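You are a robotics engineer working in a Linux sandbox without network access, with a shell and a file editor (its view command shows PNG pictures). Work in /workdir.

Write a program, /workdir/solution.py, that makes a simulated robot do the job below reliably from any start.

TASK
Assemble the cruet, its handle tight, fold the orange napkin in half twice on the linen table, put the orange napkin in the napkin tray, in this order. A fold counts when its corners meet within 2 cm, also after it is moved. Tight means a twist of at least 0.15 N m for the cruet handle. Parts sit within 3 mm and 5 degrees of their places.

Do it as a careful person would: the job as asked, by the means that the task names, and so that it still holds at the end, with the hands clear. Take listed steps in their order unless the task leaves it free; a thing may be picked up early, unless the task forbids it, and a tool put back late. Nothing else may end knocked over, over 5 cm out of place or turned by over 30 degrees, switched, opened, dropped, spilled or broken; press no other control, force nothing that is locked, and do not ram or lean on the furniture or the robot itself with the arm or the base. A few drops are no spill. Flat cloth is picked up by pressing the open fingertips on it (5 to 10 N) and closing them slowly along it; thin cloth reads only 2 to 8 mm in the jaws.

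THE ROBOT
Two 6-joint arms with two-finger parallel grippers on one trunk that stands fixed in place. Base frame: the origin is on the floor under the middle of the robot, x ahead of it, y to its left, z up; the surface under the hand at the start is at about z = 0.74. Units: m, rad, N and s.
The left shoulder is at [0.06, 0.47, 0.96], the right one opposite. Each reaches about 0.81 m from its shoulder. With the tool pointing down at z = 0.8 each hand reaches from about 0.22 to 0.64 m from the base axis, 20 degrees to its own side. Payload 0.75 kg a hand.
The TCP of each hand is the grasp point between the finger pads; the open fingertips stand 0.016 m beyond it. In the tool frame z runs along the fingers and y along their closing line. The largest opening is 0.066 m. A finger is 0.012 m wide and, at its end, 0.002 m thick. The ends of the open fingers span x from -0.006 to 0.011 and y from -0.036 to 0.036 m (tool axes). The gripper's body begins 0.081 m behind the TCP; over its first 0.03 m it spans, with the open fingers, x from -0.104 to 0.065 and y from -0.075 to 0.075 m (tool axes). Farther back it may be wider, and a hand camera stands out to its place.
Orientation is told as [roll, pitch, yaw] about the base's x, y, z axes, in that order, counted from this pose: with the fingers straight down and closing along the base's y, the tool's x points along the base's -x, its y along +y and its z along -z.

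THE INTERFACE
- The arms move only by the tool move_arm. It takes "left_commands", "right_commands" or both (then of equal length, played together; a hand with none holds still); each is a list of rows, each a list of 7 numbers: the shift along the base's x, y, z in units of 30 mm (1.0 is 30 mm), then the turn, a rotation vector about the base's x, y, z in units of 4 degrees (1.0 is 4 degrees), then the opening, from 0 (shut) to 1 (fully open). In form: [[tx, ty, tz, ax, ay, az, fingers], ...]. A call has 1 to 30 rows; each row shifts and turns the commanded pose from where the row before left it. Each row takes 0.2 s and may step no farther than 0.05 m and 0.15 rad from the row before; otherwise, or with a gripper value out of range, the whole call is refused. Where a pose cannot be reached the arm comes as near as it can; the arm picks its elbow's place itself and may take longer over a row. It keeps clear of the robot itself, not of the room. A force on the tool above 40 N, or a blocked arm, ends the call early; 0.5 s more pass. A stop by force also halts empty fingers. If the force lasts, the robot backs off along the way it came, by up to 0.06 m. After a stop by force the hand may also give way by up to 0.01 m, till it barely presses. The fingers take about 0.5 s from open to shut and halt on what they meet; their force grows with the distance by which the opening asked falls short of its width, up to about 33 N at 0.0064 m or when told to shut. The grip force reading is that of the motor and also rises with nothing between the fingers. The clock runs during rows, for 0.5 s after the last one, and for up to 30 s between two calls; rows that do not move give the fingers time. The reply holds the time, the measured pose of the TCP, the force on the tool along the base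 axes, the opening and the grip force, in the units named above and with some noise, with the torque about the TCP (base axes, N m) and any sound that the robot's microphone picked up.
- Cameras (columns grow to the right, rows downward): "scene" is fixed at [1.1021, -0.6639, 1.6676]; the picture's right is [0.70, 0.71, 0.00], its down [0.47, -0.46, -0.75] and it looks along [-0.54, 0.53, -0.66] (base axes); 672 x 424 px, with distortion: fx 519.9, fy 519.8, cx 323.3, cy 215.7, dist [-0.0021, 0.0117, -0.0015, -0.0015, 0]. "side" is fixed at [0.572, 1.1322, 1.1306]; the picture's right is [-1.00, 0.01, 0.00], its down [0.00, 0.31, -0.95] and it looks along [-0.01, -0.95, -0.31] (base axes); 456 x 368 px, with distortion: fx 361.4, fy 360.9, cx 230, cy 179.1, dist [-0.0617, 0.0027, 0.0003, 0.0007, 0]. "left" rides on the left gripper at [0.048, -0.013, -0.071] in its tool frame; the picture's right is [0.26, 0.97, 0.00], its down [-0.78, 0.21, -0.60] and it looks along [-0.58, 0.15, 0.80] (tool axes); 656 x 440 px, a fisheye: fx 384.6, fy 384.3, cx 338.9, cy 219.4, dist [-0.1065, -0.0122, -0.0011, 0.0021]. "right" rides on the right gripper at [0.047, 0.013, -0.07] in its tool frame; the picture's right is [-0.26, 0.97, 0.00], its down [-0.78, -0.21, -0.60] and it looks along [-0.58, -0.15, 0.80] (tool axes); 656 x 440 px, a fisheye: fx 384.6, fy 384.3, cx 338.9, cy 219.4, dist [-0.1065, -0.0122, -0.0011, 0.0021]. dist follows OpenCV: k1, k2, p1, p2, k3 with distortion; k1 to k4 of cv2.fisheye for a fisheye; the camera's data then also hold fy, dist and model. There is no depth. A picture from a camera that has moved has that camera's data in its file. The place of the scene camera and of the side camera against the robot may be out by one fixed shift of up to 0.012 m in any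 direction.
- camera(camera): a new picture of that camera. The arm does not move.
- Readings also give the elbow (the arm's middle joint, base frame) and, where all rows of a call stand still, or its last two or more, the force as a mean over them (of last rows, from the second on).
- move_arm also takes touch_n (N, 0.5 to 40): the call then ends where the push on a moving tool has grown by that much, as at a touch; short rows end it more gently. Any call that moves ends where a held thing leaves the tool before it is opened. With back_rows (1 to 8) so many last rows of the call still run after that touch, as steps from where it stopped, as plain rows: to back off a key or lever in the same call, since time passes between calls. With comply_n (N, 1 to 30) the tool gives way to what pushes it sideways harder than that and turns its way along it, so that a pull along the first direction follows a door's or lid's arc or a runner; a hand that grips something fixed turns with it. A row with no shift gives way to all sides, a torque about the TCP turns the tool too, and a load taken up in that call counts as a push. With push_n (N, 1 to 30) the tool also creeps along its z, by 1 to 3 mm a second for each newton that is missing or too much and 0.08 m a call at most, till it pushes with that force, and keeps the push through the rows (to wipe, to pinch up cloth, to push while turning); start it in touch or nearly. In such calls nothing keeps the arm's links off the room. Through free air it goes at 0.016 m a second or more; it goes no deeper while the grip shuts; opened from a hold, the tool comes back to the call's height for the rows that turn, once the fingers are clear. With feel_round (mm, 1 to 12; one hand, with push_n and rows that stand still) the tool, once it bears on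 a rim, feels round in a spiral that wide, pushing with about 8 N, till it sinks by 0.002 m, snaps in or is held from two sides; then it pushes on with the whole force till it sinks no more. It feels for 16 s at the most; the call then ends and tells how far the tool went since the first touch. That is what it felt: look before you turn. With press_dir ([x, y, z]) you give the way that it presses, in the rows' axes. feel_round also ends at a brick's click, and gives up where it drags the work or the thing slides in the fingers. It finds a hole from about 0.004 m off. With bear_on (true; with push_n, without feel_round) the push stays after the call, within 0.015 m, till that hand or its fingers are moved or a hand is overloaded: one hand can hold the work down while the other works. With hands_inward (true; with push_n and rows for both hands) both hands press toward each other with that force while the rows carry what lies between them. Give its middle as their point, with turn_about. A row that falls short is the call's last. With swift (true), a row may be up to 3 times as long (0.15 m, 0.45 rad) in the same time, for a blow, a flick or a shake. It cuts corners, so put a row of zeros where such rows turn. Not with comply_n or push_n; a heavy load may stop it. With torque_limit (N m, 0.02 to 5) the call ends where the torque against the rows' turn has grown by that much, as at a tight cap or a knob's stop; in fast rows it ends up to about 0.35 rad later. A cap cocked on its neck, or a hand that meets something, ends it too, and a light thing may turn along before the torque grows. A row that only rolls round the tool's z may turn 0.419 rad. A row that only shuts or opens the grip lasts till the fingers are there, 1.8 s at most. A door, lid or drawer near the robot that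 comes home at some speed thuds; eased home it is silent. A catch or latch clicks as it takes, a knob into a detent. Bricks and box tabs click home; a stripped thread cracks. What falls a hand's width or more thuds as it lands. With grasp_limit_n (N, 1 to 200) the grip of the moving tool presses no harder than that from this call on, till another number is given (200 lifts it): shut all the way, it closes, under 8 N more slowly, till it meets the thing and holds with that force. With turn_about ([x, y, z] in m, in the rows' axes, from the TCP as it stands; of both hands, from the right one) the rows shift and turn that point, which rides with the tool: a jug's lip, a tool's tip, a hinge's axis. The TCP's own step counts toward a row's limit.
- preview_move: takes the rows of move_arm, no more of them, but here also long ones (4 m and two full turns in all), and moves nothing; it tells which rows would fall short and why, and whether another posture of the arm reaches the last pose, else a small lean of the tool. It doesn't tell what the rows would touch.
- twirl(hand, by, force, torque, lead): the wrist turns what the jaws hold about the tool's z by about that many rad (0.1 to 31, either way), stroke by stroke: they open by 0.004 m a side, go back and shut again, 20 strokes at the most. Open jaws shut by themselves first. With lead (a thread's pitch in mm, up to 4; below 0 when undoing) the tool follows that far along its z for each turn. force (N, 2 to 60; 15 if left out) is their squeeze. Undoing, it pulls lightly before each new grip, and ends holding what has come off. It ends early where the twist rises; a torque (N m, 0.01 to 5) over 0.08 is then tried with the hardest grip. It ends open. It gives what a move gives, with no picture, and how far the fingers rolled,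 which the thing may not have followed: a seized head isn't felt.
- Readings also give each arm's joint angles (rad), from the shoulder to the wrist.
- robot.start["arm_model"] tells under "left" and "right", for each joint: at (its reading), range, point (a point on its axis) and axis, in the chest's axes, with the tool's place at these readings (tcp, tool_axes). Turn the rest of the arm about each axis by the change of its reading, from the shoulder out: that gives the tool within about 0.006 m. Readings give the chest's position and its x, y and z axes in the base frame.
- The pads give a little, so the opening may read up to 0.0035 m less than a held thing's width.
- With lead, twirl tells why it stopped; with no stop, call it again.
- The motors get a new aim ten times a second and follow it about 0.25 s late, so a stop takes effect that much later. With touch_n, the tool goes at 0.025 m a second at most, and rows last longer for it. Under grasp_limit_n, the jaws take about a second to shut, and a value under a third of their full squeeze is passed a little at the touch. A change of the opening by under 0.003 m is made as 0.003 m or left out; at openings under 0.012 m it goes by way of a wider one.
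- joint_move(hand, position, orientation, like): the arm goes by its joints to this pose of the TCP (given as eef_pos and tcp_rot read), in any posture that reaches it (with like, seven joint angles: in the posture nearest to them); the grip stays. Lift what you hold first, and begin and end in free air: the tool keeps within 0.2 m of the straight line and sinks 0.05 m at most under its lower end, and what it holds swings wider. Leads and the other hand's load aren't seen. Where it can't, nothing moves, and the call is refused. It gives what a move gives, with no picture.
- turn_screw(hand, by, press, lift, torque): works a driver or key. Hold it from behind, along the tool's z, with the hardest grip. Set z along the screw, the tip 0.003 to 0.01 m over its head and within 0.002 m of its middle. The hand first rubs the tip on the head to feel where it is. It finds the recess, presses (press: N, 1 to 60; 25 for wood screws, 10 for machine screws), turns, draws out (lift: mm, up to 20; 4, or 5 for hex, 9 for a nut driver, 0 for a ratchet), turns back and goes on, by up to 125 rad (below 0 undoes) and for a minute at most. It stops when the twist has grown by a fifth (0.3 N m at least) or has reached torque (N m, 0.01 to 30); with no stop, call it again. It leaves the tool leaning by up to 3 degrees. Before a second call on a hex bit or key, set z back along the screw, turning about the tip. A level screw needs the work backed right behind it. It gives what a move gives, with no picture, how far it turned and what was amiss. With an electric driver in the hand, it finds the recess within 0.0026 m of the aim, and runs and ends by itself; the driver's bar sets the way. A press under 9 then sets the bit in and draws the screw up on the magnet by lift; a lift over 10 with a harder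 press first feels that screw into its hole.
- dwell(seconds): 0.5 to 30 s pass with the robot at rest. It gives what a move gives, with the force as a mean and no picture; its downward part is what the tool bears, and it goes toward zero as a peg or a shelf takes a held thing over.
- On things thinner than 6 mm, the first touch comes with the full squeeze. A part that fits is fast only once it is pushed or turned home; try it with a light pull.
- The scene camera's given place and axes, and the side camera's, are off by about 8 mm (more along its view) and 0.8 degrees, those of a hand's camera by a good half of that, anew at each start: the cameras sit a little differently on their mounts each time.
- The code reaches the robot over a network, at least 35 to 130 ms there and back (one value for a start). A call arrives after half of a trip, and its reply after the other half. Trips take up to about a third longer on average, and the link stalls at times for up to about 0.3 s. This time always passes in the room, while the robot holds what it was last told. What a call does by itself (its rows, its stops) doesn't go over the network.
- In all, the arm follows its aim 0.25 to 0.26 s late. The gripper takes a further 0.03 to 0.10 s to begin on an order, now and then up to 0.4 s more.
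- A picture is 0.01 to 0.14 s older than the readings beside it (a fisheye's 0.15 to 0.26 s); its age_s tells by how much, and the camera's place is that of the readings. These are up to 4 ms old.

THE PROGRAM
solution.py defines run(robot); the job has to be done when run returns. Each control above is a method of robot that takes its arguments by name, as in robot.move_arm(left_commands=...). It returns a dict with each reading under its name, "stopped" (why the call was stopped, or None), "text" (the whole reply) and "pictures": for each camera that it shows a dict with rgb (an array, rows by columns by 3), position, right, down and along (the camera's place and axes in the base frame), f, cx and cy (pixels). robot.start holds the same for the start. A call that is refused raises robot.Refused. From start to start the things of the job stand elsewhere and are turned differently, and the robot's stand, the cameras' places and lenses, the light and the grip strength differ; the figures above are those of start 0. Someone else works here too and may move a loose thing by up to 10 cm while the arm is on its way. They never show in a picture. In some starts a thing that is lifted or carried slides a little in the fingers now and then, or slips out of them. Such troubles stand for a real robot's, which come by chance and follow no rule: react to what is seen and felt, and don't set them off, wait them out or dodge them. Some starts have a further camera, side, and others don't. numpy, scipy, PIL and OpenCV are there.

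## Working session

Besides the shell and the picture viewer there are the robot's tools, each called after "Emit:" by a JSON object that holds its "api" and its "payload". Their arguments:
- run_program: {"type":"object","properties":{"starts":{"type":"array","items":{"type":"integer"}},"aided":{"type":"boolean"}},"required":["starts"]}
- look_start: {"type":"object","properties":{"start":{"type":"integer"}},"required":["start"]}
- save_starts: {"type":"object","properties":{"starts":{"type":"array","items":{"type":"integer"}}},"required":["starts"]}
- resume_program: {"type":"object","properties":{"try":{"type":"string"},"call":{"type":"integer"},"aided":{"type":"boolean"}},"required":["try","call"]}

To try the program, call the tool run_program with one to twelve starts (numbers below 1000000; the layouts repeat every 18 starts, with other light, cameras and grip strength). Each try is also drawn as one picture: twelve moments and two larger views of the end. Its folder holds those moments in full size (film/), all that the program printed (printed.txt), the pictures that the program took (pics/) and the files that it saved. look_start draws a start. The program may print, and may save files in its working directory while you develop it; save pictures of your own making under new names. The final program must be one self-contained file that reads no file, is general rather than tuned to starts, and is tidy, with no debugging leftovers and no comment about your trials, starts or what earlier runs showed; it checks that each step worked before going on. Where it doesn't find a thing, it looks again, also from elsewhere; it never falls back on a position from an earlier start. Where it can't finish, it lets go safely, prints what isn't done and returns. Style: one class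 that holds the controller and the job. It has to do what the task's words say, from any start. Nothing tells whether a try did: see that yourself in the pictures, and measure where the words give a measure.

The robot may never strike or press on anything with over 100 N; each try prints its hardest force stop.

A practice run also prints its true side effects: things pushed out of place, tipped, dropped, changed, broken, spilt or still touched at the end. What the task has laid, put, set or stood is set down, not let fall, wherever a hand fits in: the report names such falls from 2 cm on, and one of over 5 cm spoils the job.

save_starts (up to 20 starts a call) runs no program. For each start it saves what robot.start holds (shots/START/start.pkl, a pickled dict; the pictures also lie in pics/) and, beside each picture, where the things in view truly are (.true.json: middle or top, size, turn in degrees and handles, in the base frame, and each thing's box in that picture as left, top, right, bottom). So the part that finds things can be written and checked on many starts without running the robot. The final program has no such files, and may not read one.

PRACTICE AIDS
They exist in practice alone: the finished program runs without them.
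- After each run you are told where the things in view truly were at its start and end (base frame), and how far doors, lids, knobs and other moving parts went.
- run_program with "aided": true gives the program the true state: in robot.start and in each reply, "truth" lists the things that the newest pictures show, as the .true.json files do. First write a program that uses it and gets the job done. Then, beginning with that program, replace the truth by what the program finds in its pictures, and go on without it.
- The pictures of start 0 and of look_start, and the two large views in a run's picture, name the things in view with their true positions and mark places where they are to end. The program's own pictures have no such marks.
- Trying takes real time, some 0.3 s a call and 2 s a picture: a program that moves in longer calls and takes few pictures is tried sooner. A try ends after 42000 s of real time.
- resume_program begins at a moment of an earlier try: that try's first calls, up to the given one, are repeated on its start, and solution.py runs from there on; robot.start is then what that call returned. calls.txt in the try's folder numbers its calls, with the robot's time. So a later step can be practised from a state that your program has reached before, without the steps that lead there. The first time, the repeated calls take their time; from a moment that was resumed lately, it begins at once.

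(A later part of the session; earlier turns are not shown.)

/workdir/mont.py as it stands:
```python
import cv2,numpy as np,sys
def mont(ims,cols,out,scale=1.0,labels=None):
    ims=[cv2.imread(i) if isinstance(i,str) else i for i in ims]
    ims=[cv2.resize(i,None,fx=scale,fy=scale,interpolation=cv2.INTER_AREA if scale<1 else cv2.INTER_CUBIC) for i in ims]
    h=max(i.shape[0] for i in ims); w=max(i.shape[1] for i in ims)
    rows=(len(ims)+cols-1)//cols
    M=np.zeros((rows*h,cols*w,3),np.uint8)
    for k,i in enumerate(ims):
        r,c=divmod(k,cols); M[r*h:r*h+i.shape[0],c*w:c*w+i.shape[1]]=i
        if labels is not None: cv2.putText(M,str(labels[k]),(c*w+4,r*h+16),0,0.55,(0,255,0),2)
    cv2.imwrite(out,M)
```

Emit:
{"api": "run_program", "payload": {"starts": [125,126,127,128,129,130,131,132,133,134]}}

```text
start 125: the program ran to its end; ended at 1006 s after 571 calls; force stops 0; side effects: none; picture: runs/248_start125/film.png
truly, at the start (base frame, m): salt pot middle [0.355, -0.272, 0.775], turned -90.0 degrees; pepper pot middle [0.355, -0.342, 0.775], turned -90.0 degrees; oregano pot middle [0.433, -0.45, 0.775], turned -90.0 degrees; mustard pot middle [0.352, -0.418, 0.775], turned -90.0 degrees; cruet column middle [0.5, -0.45, 0.771], turned -90.0 degrees; cruet handle middle [0.55, -0.42, 0.764], turned -90.0 degrees; orange napkin middle [0.454, -0.043, 0.741], its own corners [[0.283, 0.142, 0.741], [0.272, -0.214, 0.741], [0.623, -0.224, 0.741], [0.635, 0.123, 0.741]], 98% lying open; linen table top [0.545, -0.02, 0.74], turned -90.0 degrees; napkin tray top [0.445, 0.32, 0.745], turned -90.0 degrees; cruet tray middle [0.445, -0.36, 0.746], turned -90.0 degrees; cruet stand middle [0.489, -0.324, 0.783], turned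 -90.0 degrees; napkin tray middle [0.445, 0.32, 0.755], turned -90.0 degrees
truly, at the end (base frame, m): salt pot middle [0.519, -0.355, 0.787], turned -153.0 degrees; pepper pot middle [0.524, -0.289, 0.787], turned -119.0 degrees; oregano pot middle [0.457, -0.285, 0.787], turned -109.0 degrees; mustard pot middle [0.452, -0.351, 0.787], turned -125.0 degrees; cruet column middle [0.488, -0.32, 0.783], turned -102.0 degrees; cruet handle middle [0.488, -0.32, 0.831], turned -54.0 degrees; orange napkin middle [0.443, 0.318, 0.747], its own corners [[0.531, 0.238, 0.75], [0.533, 0.238, 0.746], [0.529, 0.233, 0.746], [0.525, 0.236, 0.75]], 26% lying open; linen table top [0.545, -0.02, 0.74], turned -90.0 degrees; napkin tray top [0.445, 0.32, 0.745], turned -90.0 degrees; napkin tray middle [0.445, 0.32, 0.755], turned -90.0 degrees; cruet tray middle [0.446, -0.359, 0.746], turned -90.0 degrees; cruet stand middle [0.488, -0.32, 0.783], turned -94.0 degrees
The cruet is assembled and the folded napkin lies in its tray.

start 126: the program ran to its end; ended at 869 s after 499 calls; force stops 0; side effects: none; picture: runs/248_start126/film.png
truly, at the start (base frame, m): salt pot middle [0.355, -0.272, 0.775], turned -90.0 degrees; pepper pot middle [0.355, -0.342, 0.775], turned -90.0 degrees; oregano pot middle [0.433, -0.45, 0.775], turned -90.0 degrees; mustard pot middle [0.352, -0.418, 0.775], turned -90.0 degrees; cruet column middle [0.5, -0.45, 0.771], turned -90.0 degrees; cruet handle middle [0.55, -0.42, 0.764], turned -90.0 degrees; orange napkin middle [0.452, 0.001, 0.741], its own corners [[0.273, 0.179, 0.741], [0.278, -0.177, 0.741], [0.629, -0.172, 0.741], [0.625, 0.175, 0.741]], 98% lying open; linen table top [0.545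, -0.02, 0.74], turned -90.0 degrees; napkin tray top [0.445, 0.32, 0.745], turned -90.0 degrees; cruet stand middle [0.489, -0.324, 0.783], turned -90.0 degrees; cruet tray middle [0.445, -0.36, 0.746], turned -90.0 degrees
truly, at the end (base frame, m): salt pot middle [0.512, -0.36, 0.787], turned -28.0 degrees; pepper pot middle [0.522, -0.295, 0.787], turned -120.0 degrees; oregano pot middle [0.457, -0.284, 0.787], turned -111.0 degrees; mustard pot middle [0.445, -0.349, 0.787], turned -70.0 degrees; cruet column middle [0.484, -0.322, 0.783], turned -106.0 degrees; cruet handle middle [0.484, -0.322, 0.831], turned -63.0 degrees; orange napkin middle [0.45, 0.322, 0.748], its own corners [[0.535, 0.237, 0.75], [0.528, 0.234, 0.747], [0.529, 0.231, 0.746], [0.52, 0.232, 0.749]], 25% lying open; linen table top [0.545, -0.02, 0.74], turned -90.0 degrees; napkin tray top [0.445, 0.32, 0.745], turned -90.0 degrees; napkin tray middle [0.445, 0.32, 0.755], turned -90.0 degrees; cruet tray middle [0.446, -0.359, 0.746], turned -90.0 degrees; cruet stand middle [0.484, -0.322, 0.783], turned -99.0 degrees
The cruet is assembled and the folded napkin lies in its tray.

start 127: the program ran to its end; ended at 721 s after 440 calls; force stops 0; side effects: none; picture: runs/248_start127/film.png
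truly, at the start (base frame, m): salt pot middle [0.355, -0.272, 0.775], turned -90.0 degrees; pepper pot middle [0.355, -0.342, 0.775], turned -90.0 degrees; oregano pot middle [0.433, -0.45, 0.775], turned -90.0 degrees; mustard pot middle [0.352, -0.418, 0.775], turned -90.0 degrees; cruet column middle [0.5, -0.45, 0.771], turned -90.0 degrees; cruet handle middle [0.55, -0.42, 0.764], turned -90.0 degrees; orange napkin middle [0.421, -0.033, 0.741], its own corners [[0.259, 0.16, 0.741], [0.232, -0.195, 0.741], [0.582, -0.221, 0.741], [0.609, 0.125, 0.741]], 98% lying open; linen table top [0.545, -0.02, 0.74], turned -90.0 degrees; napkin tray top [0.445, 0.32, 0.745], turned -90.0 degrees; cruet tray middle [0.445, -0.36, 0.746], turned -90.0 degrees; cruet stand middle [0.489, -0.324, 0.783], turned -90.0 degrees; napkin tray middle [0.445, 0.32, 0.755], turned -90.0 degrees
truly, at the end (base frame, m): salt pot middle [0.523, -0.355, 0.787], turned -148.0 degrees; pepper pot middle [0.522, -0.289, 0.787], turned -116.0 degrees; oregano pot middle [0.457, -0.288, 0.787], turned -105.0 degrees; mustard pot middle [0.456, -0.355, 0.787], turned -65.0 degrees; cruet column middle [0.49, -0.322, 0.783], turned -97.0 degrees; cruet handle middle [0.489, -0.322, 0.831], turned -50.0 degrees; orange napkin middle [0.438, 0.306, 0.748], its own corners [[0.53, 0.226, 0.748], [0.524, 0.232, 0.747], [0.526, 0.231, 0.746], [0.527, 0.226, 0.749]], 26% lying open; linen table top [0.545, -0.02, 0.74], turned -90.0 degrees; napkin tray top [0.445, 0.32, 0.745], turned -90.0 degrees; napkin tray middle [0.445, 0.32, 0.755], turned -90.0 degrees; cruet tray middle [0.446, -0.359, 0.746], turned -90.0 degrees; cruet stand middle [0.489, -0.322, 0.783], turned -91.0 degrees
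The cruet is assembled and the folded napkin lies in its tray.

start 128: the program ran to its end; ended at 670 s after 425 calls; force stops 0; side effects: none; picture: runs/248_start128/film.png
truly, at the start (base frame, m): salt pot middle [0.355, -0.272, 0.775], turned -90.0 degrees; pepper pot middle [0.355, -0.342, 0.775], turned -90.0 degrees; oregano pot middle [0.433, -0.45, 0.775], turned -90.0 degrees; mustard pot middle [0.352, -0.418, 0.775], turned -90.0 degrees; cruet column middle [0.5, -0.45, 0.771], turned -90.0 degrees; cruet handle middle [0.55, -0.42, 0.764], turned -90.0 degrees; orange napkin middle [0.46, -0.042, 0.741], its own corners [[0.285, 0.139, 0.741], [0.283, -0.217, 0.741], [0.634, -0.219, 0.741], [0.637, 0.128, 0.741]], 97% lying open; linen table top [0.545, -0.02, 0.74], turned -90.0 degrees; napkin tray top [0.445, 0.32, 0.745], turned -90.0 degrees; cruet tray middle [0.445, -0.36, 0.746], turned -90.0 degrees; cruet stand middle [0.489, -0.324, 0.783], turned -90.0 degrees
truly, at the end (base frame, m): salt pot middle [0.521, -0.36, 0.787], turned -150.0 degrees; pepper pot middle [0.521, -0.293, 0.787], turned -110.0 degrees; oregano pot middle [0.455, -0.293, 0.787], turned -111.0 degrees; mustard pot middle [0.456, -0.359, 0.787], turned -66.0 degrees; cruet column middle [0.488, -0.327, 0.783], turned -100.0 degrees; cruet handle middle [0.488, -0.326, 0.831], turned -63.0 degrees; orange napkin middle [0.447, 0.32, 0.747], its own corners [[0.53, 0.232, 0.748], [0.533, 0.241, 0.746], [0.529, 0.236, 0.746], [0.528, 0.229, 0.748]], 26% lying open; linen table top [0.545, -0.02, 0.74], turned -90.0 degrees; napkin tray top [0.445, 0.32, 0.745], turned -90.0 degrees; napkin tray middle [0.445, 0.32, 0.755], turned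 -90.0 degrees; cruet tray middle [0.446, -0.36, 0.746], turned -90.0 degrees; cruet stand middle [0.488, -0.326, 0.783], turned -90.0 degrees
The cruet is assembled and the folded napkin lies in its tray.

start 129: the program ran to its end; ended at 677 s after 430 calls; force stops 0; side effects: none; picture: runs/248_start129/film.png
truly, at the start (base frame, m): salt pot middle [0.355, -0.272, 0.775], turned -90.0 degrees; pepper pot middle [0.355, -0.342, 0.775], turned -90.0 degrees; oregano pot middle [0.433, -0.45, 0.775], turned -90.0 degrees; mustard pot middle [0.352, -0.418, 0.775], turned -90.0 degrees; cruet column middle [0.5, -0.45, 0.771], turned -90.0 degrees; cruet handle middle [0.55, -0.42, 0.764], turned -90.0 degrees; orange napkin middle [0.42, -0.032, 0.741], its own corners [[0.253, 0.156, 0.741], [0.235, -0.199, 0.741], [0.586, -0.215, 0.741], [0.603, 0.131, 0.741]], 98% lying open; linen table top [0.545, -0.02, 0.74], turned -90.0 degrees; napkin tray top [0.445, 0.32, 0.745], turned -90.0 degrees; cruet tray middle [0.445, -0.36, 0.746], turned -90.0 degrees; cruet stand middle [0.489, -0.324, 0.783], turned -90.0 degrees; napkin tray middle [0.445, 0.32, 0.755], turned -90.0 degrees
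truly, at the end (base frame, m): salt pot middle [0.523, -0.355, 0.787], turned -151.0 degrees; pepper pot middle [0.525, -0.289, 0.787], turned -111.0 degrees; oregano pot middle [0.459, -0.287, 0.787], turned -106.0 degrees; mustard pot middle [0.457, -0.354, 0.787], turned -67.0 degrees; cruet column middle [0.491, -0.321, 0.783], turned -98.0 degrees; cruet handle middle [0.491, -0.321, 0.831], turned -64.0 degrees; orange napkin middle [0.441, 0.326, 0.748], its own corners [[0.528, 0.247, 0.748], [0.526, 0.242, 0.747], [0.527, 0.241, 0.746], [0.522, 0.246, 0.749]], 26% lying open; linen table top [0.545, -0.02, 0.74], turned -90.0 degrees; napkin tray top [0.445, 0.32, 0.745], turned -90.0 degrees; napkin tray middle [0.445, 0.32, 0.755], turned -90.0 degrees; cruet tray middle [0.446, -0.359, 0.746], turned -90.0 degrees; cruet stand middle [0.491, -0.321, 0.783], turned -92.0 degrees
The cruet is assembled and the folded napkin lies in its tray.

start 130: the program ran to its end; ended at 675 s after 411 calls; force stops 0; side effects: none; picture: runs/248_start130/film.png
truly, at the start (base frame, m): salt pot middle [0.355, -0.272, 0.775], turned -90.0 degrees; pepper pot middle [0.355, -0.342, 0.775], turned -90.0 degrees; oregano pot middle [0.433, -0.45, 0.775], turned -90.0 degrees; mustard pot middle [0.352, -0.418, 0.775], turned -90.0 degrees; cruet column middle [0.5, -0.45, 0.771], turned -90.0 degrees; cruet handle middle [0.55, -0.42, 0.764], turned -90.0 degrees; orange napkin middle [0.414, -0.021, 0.741], its own corners [[0.21, 0.126, 0.741], [0.27, -0.225, 0.741], [0.616, -0.164, 0.741], [0.558, 0.178, 0.741]], 98% lying open; linen table top [0.545, -0.02, 0.74], turned -90.0 degrees; napkin tray top [0.445, 0.32, 0.745],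 turned -90.0 degrees; cruet tray middle [0.445, -0.36, 0.746], turned -90.0 degrees; cruet stand middle [0.489, -0.324, 0.783], turned -90.0 degrees; napkin tray middle [0.445, 0.32, 0.755], turned -90.0 degrees
truly, at the end (base frame, m): salt pot middle [0.521, -0.361, 0.787], turned -153.0 degrees; pepper pot middle [0.524, -0.295, 0.787], turned -113.0 degrees; oregano pot middle [0.458, -0.292, 0.787], turned -107.0 degrees; mustard pot middle [0.454, -0.358, 0.787], turned -68.0 degrees; cruet column middle [0.489, -0.326, 0.783], turned -100.0 degrees; cruet handle middle [0.489, -0.326, 0.831], turned -67.0 degrees; orange napkin middle [0.429, 0.315, 0.749], its own corners [[0.509, 0.231, 0.749], [0.504, 0.23, 0.747], [0.503, 0.221, 0.746], [0.508, 0.227, 0.75]], 25% lying open; linen table top [0.545, -0.02, 0.74], turned -90.0 degrees; napkin tray top [0.445, 0.32, 0.745], turned -90.0 degrees; napkin tray middle [0.445, 0.32, 0.755], turned -90.0 degrees; cruet tray middle [0.446, -0.36, 0.746], turned -90.0 degrees; cruet stand middle [0.489, -0.326, 0.783], turned -93.0 degrees
The cruet is assembled and the folded napkin lies in its tray.

start 131: the program ran to its end; ended at 785 s after 454 calls; force stops 0; side effects: none; picture: runs/248_start131/film.png
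truly, at the start (base frame, m): salt pot middle [0.355, -0.272, 0.775], turned -90.0 degrees; pepper pot middle [0.355, -0.342, 0.775], turned -90.0 degrees; oregano pot middle [0.433, -0.45, 0.775], turned -90.0 degrees; mustard pot middle [0.352, -0.418, 0.775], turned -90.0 degrees; cruet column middle [0.5, -0.45, 0.771], turned -90.0 degrees; cruet handle middle [0.55, -0.42, 0.764], turned -90.0 degrees; orange napkin middle [0.481, -0.031, 0.741], its own corners [[0.296, 0.14, 0.741], [0.313, -0.215, 0.741], [0.664, -0.198, 0.741], [0.648, 0.149, 0.741]], 98% lying open; linen table top [0.545, -0.02, 0.74], turned -90.0 degrees; napkin tray top [0.445, 0.32, 0.745], turned -90.0 degrees; cruet tray middle [0.445, -0.36, 0.746], turned -90.0 degrees; cruet stand middle [0.489, -0.324, 0.783], turned -90.0 degrees; napkin tray middle [0.445, 0.32, 0.755], turned -90.0 degrees
truly, at the end (base frame, m): salt pot middle [0.522, -0.357, 0.787], turned -152.0 degrees; pepper pot middle [0.525, -0.29, 0.787], turned -112.0 degrees; oregano pot middle [0.458, -0.288, 0.787], turned -107.0 degrees; mustard pot middle [0.455, -0.354, 0.787], turned -67.0 degrees; cruet column middle [0.49, -0.322, 0.783], turned -101.0 degrees; cruet handle middle [0.49, -0.322, 0.831], turned -55.0 degrees; orange napkin middle [0.448, 0.324, 0.747], its own corners [[0.53, 0.236, 0.748], [0.534, 0.242, 0.747], [0.532, 0.242, 0.746], [0.526, 0.235, 0.748]], 26% lying open; linen table top [0.545, -0.02, 0.74], turned -90.0 degrees; napkin tray top [0.445, 0.32, 0.745], turned -90.0 degrees; napkin tray middle [0.445, 0.32, 0.755], turned -90.0 degrees; cruet tray middle [0.447, -0.359, 0.746], turned -90.0 degrees; cruet stand middle [0.49, -0.322, 0.783], turned -92.0 degrees
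The cruet is assembled and the folded napkin lies in its tray.

start 132: the program ran to its end; ended at 715 s after 440 calls; force stops 0; side effects: none; picture: runs/248_start132/film.png
truly, at the start (base frame, m): salt pot middle [0.355, -0.272, 0.775], turned -90.0 degrees; pepper pot middle [0.355, -0.342, 0.775], turned -90.0 degrees; oregano pot middle [0.433, -0.45, 0.775], turned -90.0 degrees; mustard pot middle [0.352, -0.418, 0.775], turned -90.0 degrees; cruet column middle [0.5, -0.45, 0.771], turned -90.0 degrees; cruet handle middle [0.55, -0.42, 0.764], turned -90.0 degrees; orange napkin middle [0.513, -0.011, 0.741], its own corners [[0.324, 0.155, 0.741], [0.35, -0.2, 0.741], [0.7, -0.173, 0.741], [0.675, 0.173, 0.741]], 98% lying open; linen table top [0.545, -0.02, 0.74], turned -90.0 degrees; napkin tray top [0.445, 0.32, 0.745], turned -90.0 degrees; cruet tray middle [0.445, -0.36, 0.746], turned -90.0 degrees; cruet stand middle [0.489, -0.324, 0.783], turned -90.0 degrees; napkin tray middle [0.445, 0.32, 0.755], turned -90.0 degrees
truly, at the end (base frame, m): salt pot middle [0.526, -0.363, 0.787], turned -154.0 degrees; pepper pot middle [0.529, -0.298, 0.787], turned -113.0 degrees; oregano pot middle [0.463, -0.294, 0.787], turned -105.0 degrees; mustard pot middle [0.459, -0.36, 0.787], turned -68.0 degrees; cruet column middle [0.494, -0.328, 0.783], turned -98.0 degrees; cruet handle middle [0.494, -0.328, 0.831], turned -64.0 degrees; orange napkin middle [0.447, 0.315, 0.747], its own corners [[0.536, 0.235, 0.748], [0.534, 0.234, 0.746], [0.533, 0.231, 0.746], [0.527, 0.231, 0.749]], 25% lying open; linen table top [0.545, -0.02, 0.74], turned -90.0 degrees; napkin tray top [0.445, 0.32, 0.745], turned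 -90.0 degrees; napkin tray middle [0.445, 0.32, 0.755], turned -90.0 degrees; cruet tray middle [0.447, -0.36, 0.746], turned -90.0 degrees; cruet stand middle [0.494, -0.328, 0.783], turned -93.0 degrees
The cruet is assembled and the folded napkin lies in its tray.

start 133: the program ran to its end; ended at 700 s after 446 calls; force stops 0; side effects: none; picture: runs/248_start133/film.png
truly, at the start (base frame, m): salt pot middle [0.355, -0.272, 0.775], turned -90.0 degrees; pepper pot middle [0.355, -0.342, 0.775], turned -90.0 degrees; oregano pot middle [0.433, -0.45, 0.775], turned -90.0 degrees; mustard pot middle [0.352, -0.418, 0.775], turned -90.0 degrees; cruet column middle [0.5, -0.45, 0.771], turned -90.0 degrees; cruet handle middle [0.55, -0.42, 0.764], turned -90.0 degrees; orange napkin middle [0.495, 0.005, 0.741], its own corners [[0.323, 0.189, 0.741], [0.314, -0.167, 0.741], [0.665, -0.175, 0.741], [0.675, 0.172, 0.741]], 98% lying open; linen table top [0.545, -0.02, 0.74], turned -90.0 degrees; napkin tray top [0.445, 0.32, 0.745], turned -90.0 degrees; cruet stand middle [0.489, -0.324, 0.783], turned -90.0 degrees; cruet tray middle [0.445, -0.36, 0.746], turned -90.0 degrees; napkin tray middle [0.445, 0.32, 0.755], turned -90.0 degrees
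truly, at the end (base frame, m): salt pot middle [0.523, -0.36, 0.787], turned -153.0 degrees; pepper pot middle [0.527, -0.293, 0.787], turned -113.0 degrees; oregano pot middle [0.46, -0.29, 0.787], turned -108.0 degrees; mustard pot middle [0.457, -0.357, 0.787], turned -64.0 degrees; cruet column middle [0.492, -0.325, 0.783], turned -101.0 degrees; cruet handle middle [0.492, -0.325, 0.831], turned -63.0 degrees; orange napkin middle [0.435, 0.316, 0.748], its own corners [[0.52, 0.233, 0.75], [0.52, 0.232, 0.746], [0.517, 0.226, 0.746], [0.512, 0.232, 0.75]], 25% lying open; linen table top [0.545, -0.02, 0.74], turned -90.0 degrees; napkin tray top [0.445, 0.32, 0.745], turned -90.0 degrees; napkin tray middle [0.445, 0.32, 0.755], turned -90.0 degrees; cruet tray middle [0.446, -0.36, 0.746], turned -90.0 degrees; cruet stand middle [0.492, -0.325, 0.783], turned -93.0 degrees
The cruet is assembled and the folded napkin lies in its tray.

start 134: the program ran to its end; ended at 693 s after 429 calls; force stops 0; side effects: none; picture: runs/248_start134/film.png
truly, at the start (base frame, m): salt pot middle [0.355, -0.272, 0.775], turned -90.0 degrees; pepper pot middle [0.355, -0.342, 0.775], turned -90.0 degrees; oregano pot middle [0.433, -0.45, 0.775], turned -90.0 degrees; mustard pot middle [0.352, -0.418, 0.775], turned -90.0 degrees; cruet column middle [0.5, -0.45, 0.771], turned -90.0 degrees; cruet handle middle [0.55, -0.42, 0.764], turned -90.0 degrees; orange napkin middle [0.472, -0.046, 0.741], its own corners [[0.296, 0.134, 0.741], [0.296, -0.222, 0.741], [0.647, -0.221, 0.741], [0.647, 0.125, 0.741]], 97% lying open; linen table top [0.545, -0.02, 0.74], turned -90.0 degrees; napkin tray top [0.445, 0.32, 0.745], turned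 -90.0 degrees; cruet tray middle [0.445, -0.36, 0.746], turned -90.0 degrees; cruet stand middle [0.489, -0.324, 0.783], turned -90.0 degrees; napkin tray middle [0.445, 0.32, 0.755], turned -90.0 degrees
truly, at the end (base frame, m): salt pot middle [0.52, -0.362, 0.787], turned -152.0 degrees; pepper pot middle [0.523, -0.295, 0.787], turned -113.0 degrees; oregano pot middle [0.456, -0.292, 0.787], turned -107.0 degrees; mustard pot middle [0.454, -0.359, 0.787], turned -68.0 degrees; cruet column middle [0.489, -0.327, 0.783], turned -99.0 degrees; cruet handle middle [0.488, -0.327, 0.831], turned -52.0 degrees; orange napkin middle [0.436, 0.327, 0.748], its own corners [[0.524, 0.247, 0.75], [0.523, 0.243, 0.746], [0.518, 0.237, 0.746], [0.517, 0.246, 0.749]], 25% lying open; linen table top [0.545, -0.02, 0.74], turned -90.0 degrees; napkin tray top [0.445, 0.32, 0.745], turned -90.0 degrees; napkin tray middle [0.445, 0.32, 0.755], turned -90.0 degrees; cruet tray middle [0.446, -0.36, 0.746], turned -90.0 degrees; cruet stand middle [0.488, -0.327, 0.783], turned -93.0 degrees
The cruet is assembled and the folded napkin lies in its tray.
```

```bash
cd /workdir && cmp job.py solution.py && cmp solution.py tmp/job248.py && echo same && ls runs | grep '^248' && for s in 125 126 131 127; do echo "== $s"; ls runs/248_start$s; cat runs/248_start$s/printed.txt | head -40; wc -l runs/248_start$s/calls.txt; done; cat tmp/pp.py
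```

```text
same
248_start125
248_start126
248_start127
248_start128
248_start129
248_start130
248_start131
248_start132
248_start133
248_start134
== 125
calls.txt
film
film.png
pics
printed.txt
solution.py
The cruet is assembled and the folded napkin lies in its tray.
571 runs/248_start125/calls.txt
== 126
calls.txt
film
film.png
pics
printed.txt
solution.py
The cruet is assembled and the folded napkin lies in its tray.
499 runs/248_start126/calls.txt
== 131
calls.txt
film
film.png
pics
printed.txt
solution.py
The cruet is assembled and the folded napkin lies in its tray.
454 runs/248_start131/calls.txt
== 127
calls.txt
film
film.png
pics
printed.txt
solution.py
The cruet is assembled and the folded napkin lies in its tray.
440 runs/248_start127/calls.txt
import sys,glob,cv2,os; sys.path[:0]=['/workdir','/workdir/dev']
from mont import mont
# usage: pp.py cols scale run:call,call ...   (from the pics folder)
ims=[]; L=[]
for a in sys.argv[3:]:
    r,cs=a.split(':'); d=glob.glob('/workdir/runs/'+r+'*')[0]
    for c in cs.split(','):
        f=glob.glob(f'{d}/pics/{int(c):03d}_*.png')[0]; ims.append(cv2.resize(cv2.imread(f),(656,440))); L.append(f"{r} {os.path.basename(f)[:-4]}")
mont(ims,int(sys.argv[1]),'/workdir/tmp/m.png',float(sys.argv[2]),L)
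```

```bash
cd /workdir && wc solution.py && grep -n "def \|^class " solution.py | head -200; head -60 runs/248_start125/calls.txt
```

```text
 1847 11817 98281 solution.py
55:def turned_shape(solids, circles, rims=()):
60:def cruet_part(colour, seat, height, grip_z, waist, shape, profile):
67:def pot(colour, x, y, r):
127:def under(side, slants, rolls, gap=0.03, opening=0.06, height=0.005, grip=(0.025, 0.024), swivel=0.0, lean=0.0,
158:class Unfinished(Exception):
162:class Missed(Unfinished):
166:def turn(vector):
170:def turn_vector(matrix):
174:def norm(vector):
178:def unit(vector):
182:def at_height(point, z):
186:def apart(one, other):
191:def heading(vector):
195:def bearing(yaw):
199:def pointing_down(yaw, lean=0.0):
204:def tipped(yaw, tilt):
209:def astride(part, middle, yaw, lean=0.0):
215:def pitched(hand, yaw, pitch, lean=0.0, spin=0.0):
222:def upper_side(tool):
227:def off(frame, ahead, left=0.0, height=CLOTH_Z - TABLE_Z):
232:def viewpoint(target, height, yaw, back):
237:def forward(chain, angles):
248:def overreach(chain, pose, stretch):
255:def inverse(chain, pose, angles):
269:def with_errors(chain, errors):
278:def joint_lead(chain, angles, senses):
282:    def lever(mass):
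290:def between(start, end, count):
296:def project(view, points):
312:def sample(image, pixels):
318:def level_grid(centre, half, step):
324:def unhidden(points, eye, solids):
337:def outline(shape, eye):
355:def edge_normals(view, points, tangents):
361:def find_edges(image, pixels, normals, reach, weights=None):
379:def fit_shape(view, shape, pose, spread, slack, others=(), prior=None):
417:def edge_field(view, grid):
425:def correlate(field, pattern):
430:def circle_score(view, grid, radius, width):
438:def bar_scores(view, grid, radius, length, yaws):
447:def likeliest(fits):
451:def peaks(score, count):
458:def hsv(rgb):
465:def coloured(rgb, colour):
476:def parting_hue(view):
485:def cloth_votes(view, grid):
499:def largest_patch(mask):
510:def cloth_corner(view, near, inward, radius):
539:def cloth_slopes(view, grid):
546:def fit_edges(views, frame, path, radius, swing):
565:def inward_ways(corners, index):
569:def cloth_outline(views, facing):
582:def nearest_quarter(yaw, facing):
587:def square_rim(views, near):
608:class Job:
611:    def __init__(self, robot):
631:    def arm_record(self, hand):
644:    def read_pose(self, hand):
648:    def angles(self, hand):
652:    def pose(self, hand):
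656:    def tips(self, hand):
660:    def reaches(self, hand, pose):
667:    def within_reach(self, hand, poses):
672:    def tips_at(self, hand, place, tool):
677:    def width(self, hand):
680:    def send(self, aims, **options):
688:    def play(self, aims, openings=(), **options):
714:    def follow(self, paths, rest=1, **options):
728:    def move(self, *goals, step=0.025, **options):
738:    def settle(self, hand, pose, point, within=0.0006):
754:    def lower(self, hand, depth, step=0.002, **options):
763:    def roll(self, hand, angle, step, **options):
769:    def unroll(self, hand):
773:    def relax(self, hand):
779:    def stay(self, hands, rows, **options):
782:    def set_opening(self, hands, opening, rows=3, **options):
787:    def reset_aim(self, hand):
802:    def camera_axes(picture):
805:    def look(self, camera):
826:    def located(self, view):
837:    def calibrate_camera(self, hand):
866:    def note_marks(self, view, marks):
872:    def calibrate_arms(self):
876:        def misses(values):
885:        def costs(values, scale):
896:    def solids(self, *but):
904:    def fit_stand(self, view, pose, spread):
913:    def search_stand(self, view, near, spread):
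934:    def colour_share(self, view, name, fit, others):
953:    def search_part(self, view, name, near, half):
971:    def fit_fallen(self, view, name, middle, axes):
986:    def search_fallen(self, view, name, near, half):
997:    def seat(self, name):
1000:    def note_stand(self, fit):
1004:    def sight_stand(self, view):
1014:    def best_match(self, view, name):
1022:    def sight_part(self, view, name):
1029:    def sight_held(self, view, name):
1046:    def find_stand(self, spread):
1057:    def sight_marks(self, camera, stand, corners):
1072:    def survey(self):
1099:    def carry(self, pose, height):
1105:    def rise(self, hand, height, step=0.015):
1109:    def holds(self, name):
1112:    def held_pose(self):
1116:    def room(self, name, tips, yaw, reach):
1122:    def clear_yaw(self, name, foot):
1127:    def tray_views(self):
1136:    def take_stock(self, wanted):
1154:    def hover_over(self, name):
1168:    def pick(self, name):
1186:    def holding_at(self, name, foot):
1192:    def wiggle(self, hand, radius):
1200:    def sink_to(self, z):
1207:    def is_down(self, name, level):
1213:    def insert(self, name):
1242:    def put_back(self, name, foot):
1247:    def release(self, name):
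1255:    def hover_over_fallen(self, name, fit):
1273:    def find_fallen(self, name):
1283:    def pick_fallen(self, name, fit):
1295:    def stand_up(self, name, fit):
1297:        def at(height, lean, shift=0.0):
1319:    def sits(self, name):
1322:    def fit_part(self, name):
1339:    def fit_parts(self, *names):
1347:    def turn_handle(self, home, stroke):
1372:    def screw_down(self, home):
1384:    def tighten(self):
1391:    def assemble_cruet(self):
1405:    def stand_back(self, ahead=0.3, aside=0.24):
1411:    def overviews(self):
1417:    def find_napkin(self, shape):
1425:    def check_unmoved(self, hands):
1432:    def check_lifted(self, hand, start, end):
1437:    def find_tray(self):
1449:    def press(self, hand, pose):
1461:    def outward(self, hand, place):
1464:    def shut(self, hand, poses, openings):
1471:    def pinch(self, hand, poses, openings, give=0.0):
1481:    def nip(self, hand, spot, yaw):
1485:    def scoop(self, hand, spot, yaw, tilts):
1493:    def spade_pose(self, hand, corner, style, ahead, aside, height=0.006, progress=1.0, swivel=0.0):
1500:    def slip_under(self, hand, corner, style, entry):
1510:    def margin(self, hand, corner, style):
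1517:    def grip_corner(self, hand, corner, style):
1530:    def shut_on_lower_finger(self, hand, corner, style):
1538:    def hover(self, hand, corner, style, height):
1542:    def find_corner(self, hand, corner, style):
1551:    def take_corner(self, hand, corner, style, raised_points):
1564:    def holding(self, hand, spot, tool, way=None):
1571:    def holds_cloth(self, hand):
1574:    def check_hold(self, hands):
1578:    def drop_flaps(self, poses, way, width):
1588:    def lift_off(self, hands, shift=0.0):
1592:    def let_go(self, hands):
1596:    def set_down(self):
1609:    def draw_out(self, hand):
1614:    def slide_napkin(self, hem):
1616:        def at(hand, frame, height):
1630:    def take_hem(self, hem):
1642:    def raise_corner(self, hem):
1649:    def off_centre(self):
1653:    def hem_poses(self, hem, ahead, height, pitch=0.0, lean=0.28):
1660:    def lower_hem(self, hem, by_corners=True):
1668:    def stretch(self, hem, length, *point):
1678:    def hang(self):
1684:    def lay_leg(self, hem, leg):
1692:    def lay_folded(self):
1707:    def take_crease(self, strip):
1721:    def take_pair(self, fold):
1729:    def regrip_fold(self, fold, pair):
1741:    def far_end(self, end, radius):
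1748:    def flip_end(self):
1760:    def near_hem(self):
1764:    def first_fold(self):
1775:    def second_fold(self):
1783:    def take_side(self, square):
1799:    def lay_in_tray(self, side, tray):
1801:        def at(spot, yaw, pitch):
1808:    def put_away(self):
1821:    def persist(self, step):
1831:    def run(self):
1846:def run(robot):
1 0.8 s joint_move
2 1.7 s joint_move
3 1.8 s camera
4 2.3 s camera
5 2.4 s camera
6 4.1 s move_arm
7 4.2 s camera
8 4.4 s camera
9 4.7 s camera
10 4.9 s camera
11 8.4 s move_arm
12 8.5 s camera
13 8.6 s camera
14 14.4 s move_arm
15 14.4 s camera
16 14.6 s camera
17 17.5 s move_arm
18 17.6 s camera
19 17.7 s camera
20 20.6 s move_arm
21 20.7 s camera
22 20.9 s camera
23 23.4 s move_arm
24 23.5 s camera
25 23.6 s camera
26 25.3 s camera
27 27.6 s move_arm
28 27.6 s camera
29 32.3 s move_arm
30 32.4 s camera
31 39.0 s move_arm
32 39.1 s camera
33 44.1 s move_arm
34 44.2 s camera
35 48.0 s move_arm
36 48.1 s camera
37 49.8 s move_arm
38 52.6 s move_arm
39 52.6 s camera
40 54.1 s move_arm
41 54.2 s camera
42 56.1 s move_arm
43 57.9 s move_arm
44 59.9 s move_arm
45 64.1 s move_arm
46 65.5 s move_arm
47 65.5 s camera
48 67.4 s move_arm
49 69.2 s move_arm
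50 71.0 s move_arm
51 72.8 s move_arm
52 74.6 s move_arm
53 76.4 s move_arm
54 78.2 s move_arm
55 82.2 s move_arm
56 82.3 s camera
57 83.3 s move_arm
58 84.9 s move_arm
59 86.5 s move_arm
60 87.3 s joint_move
```

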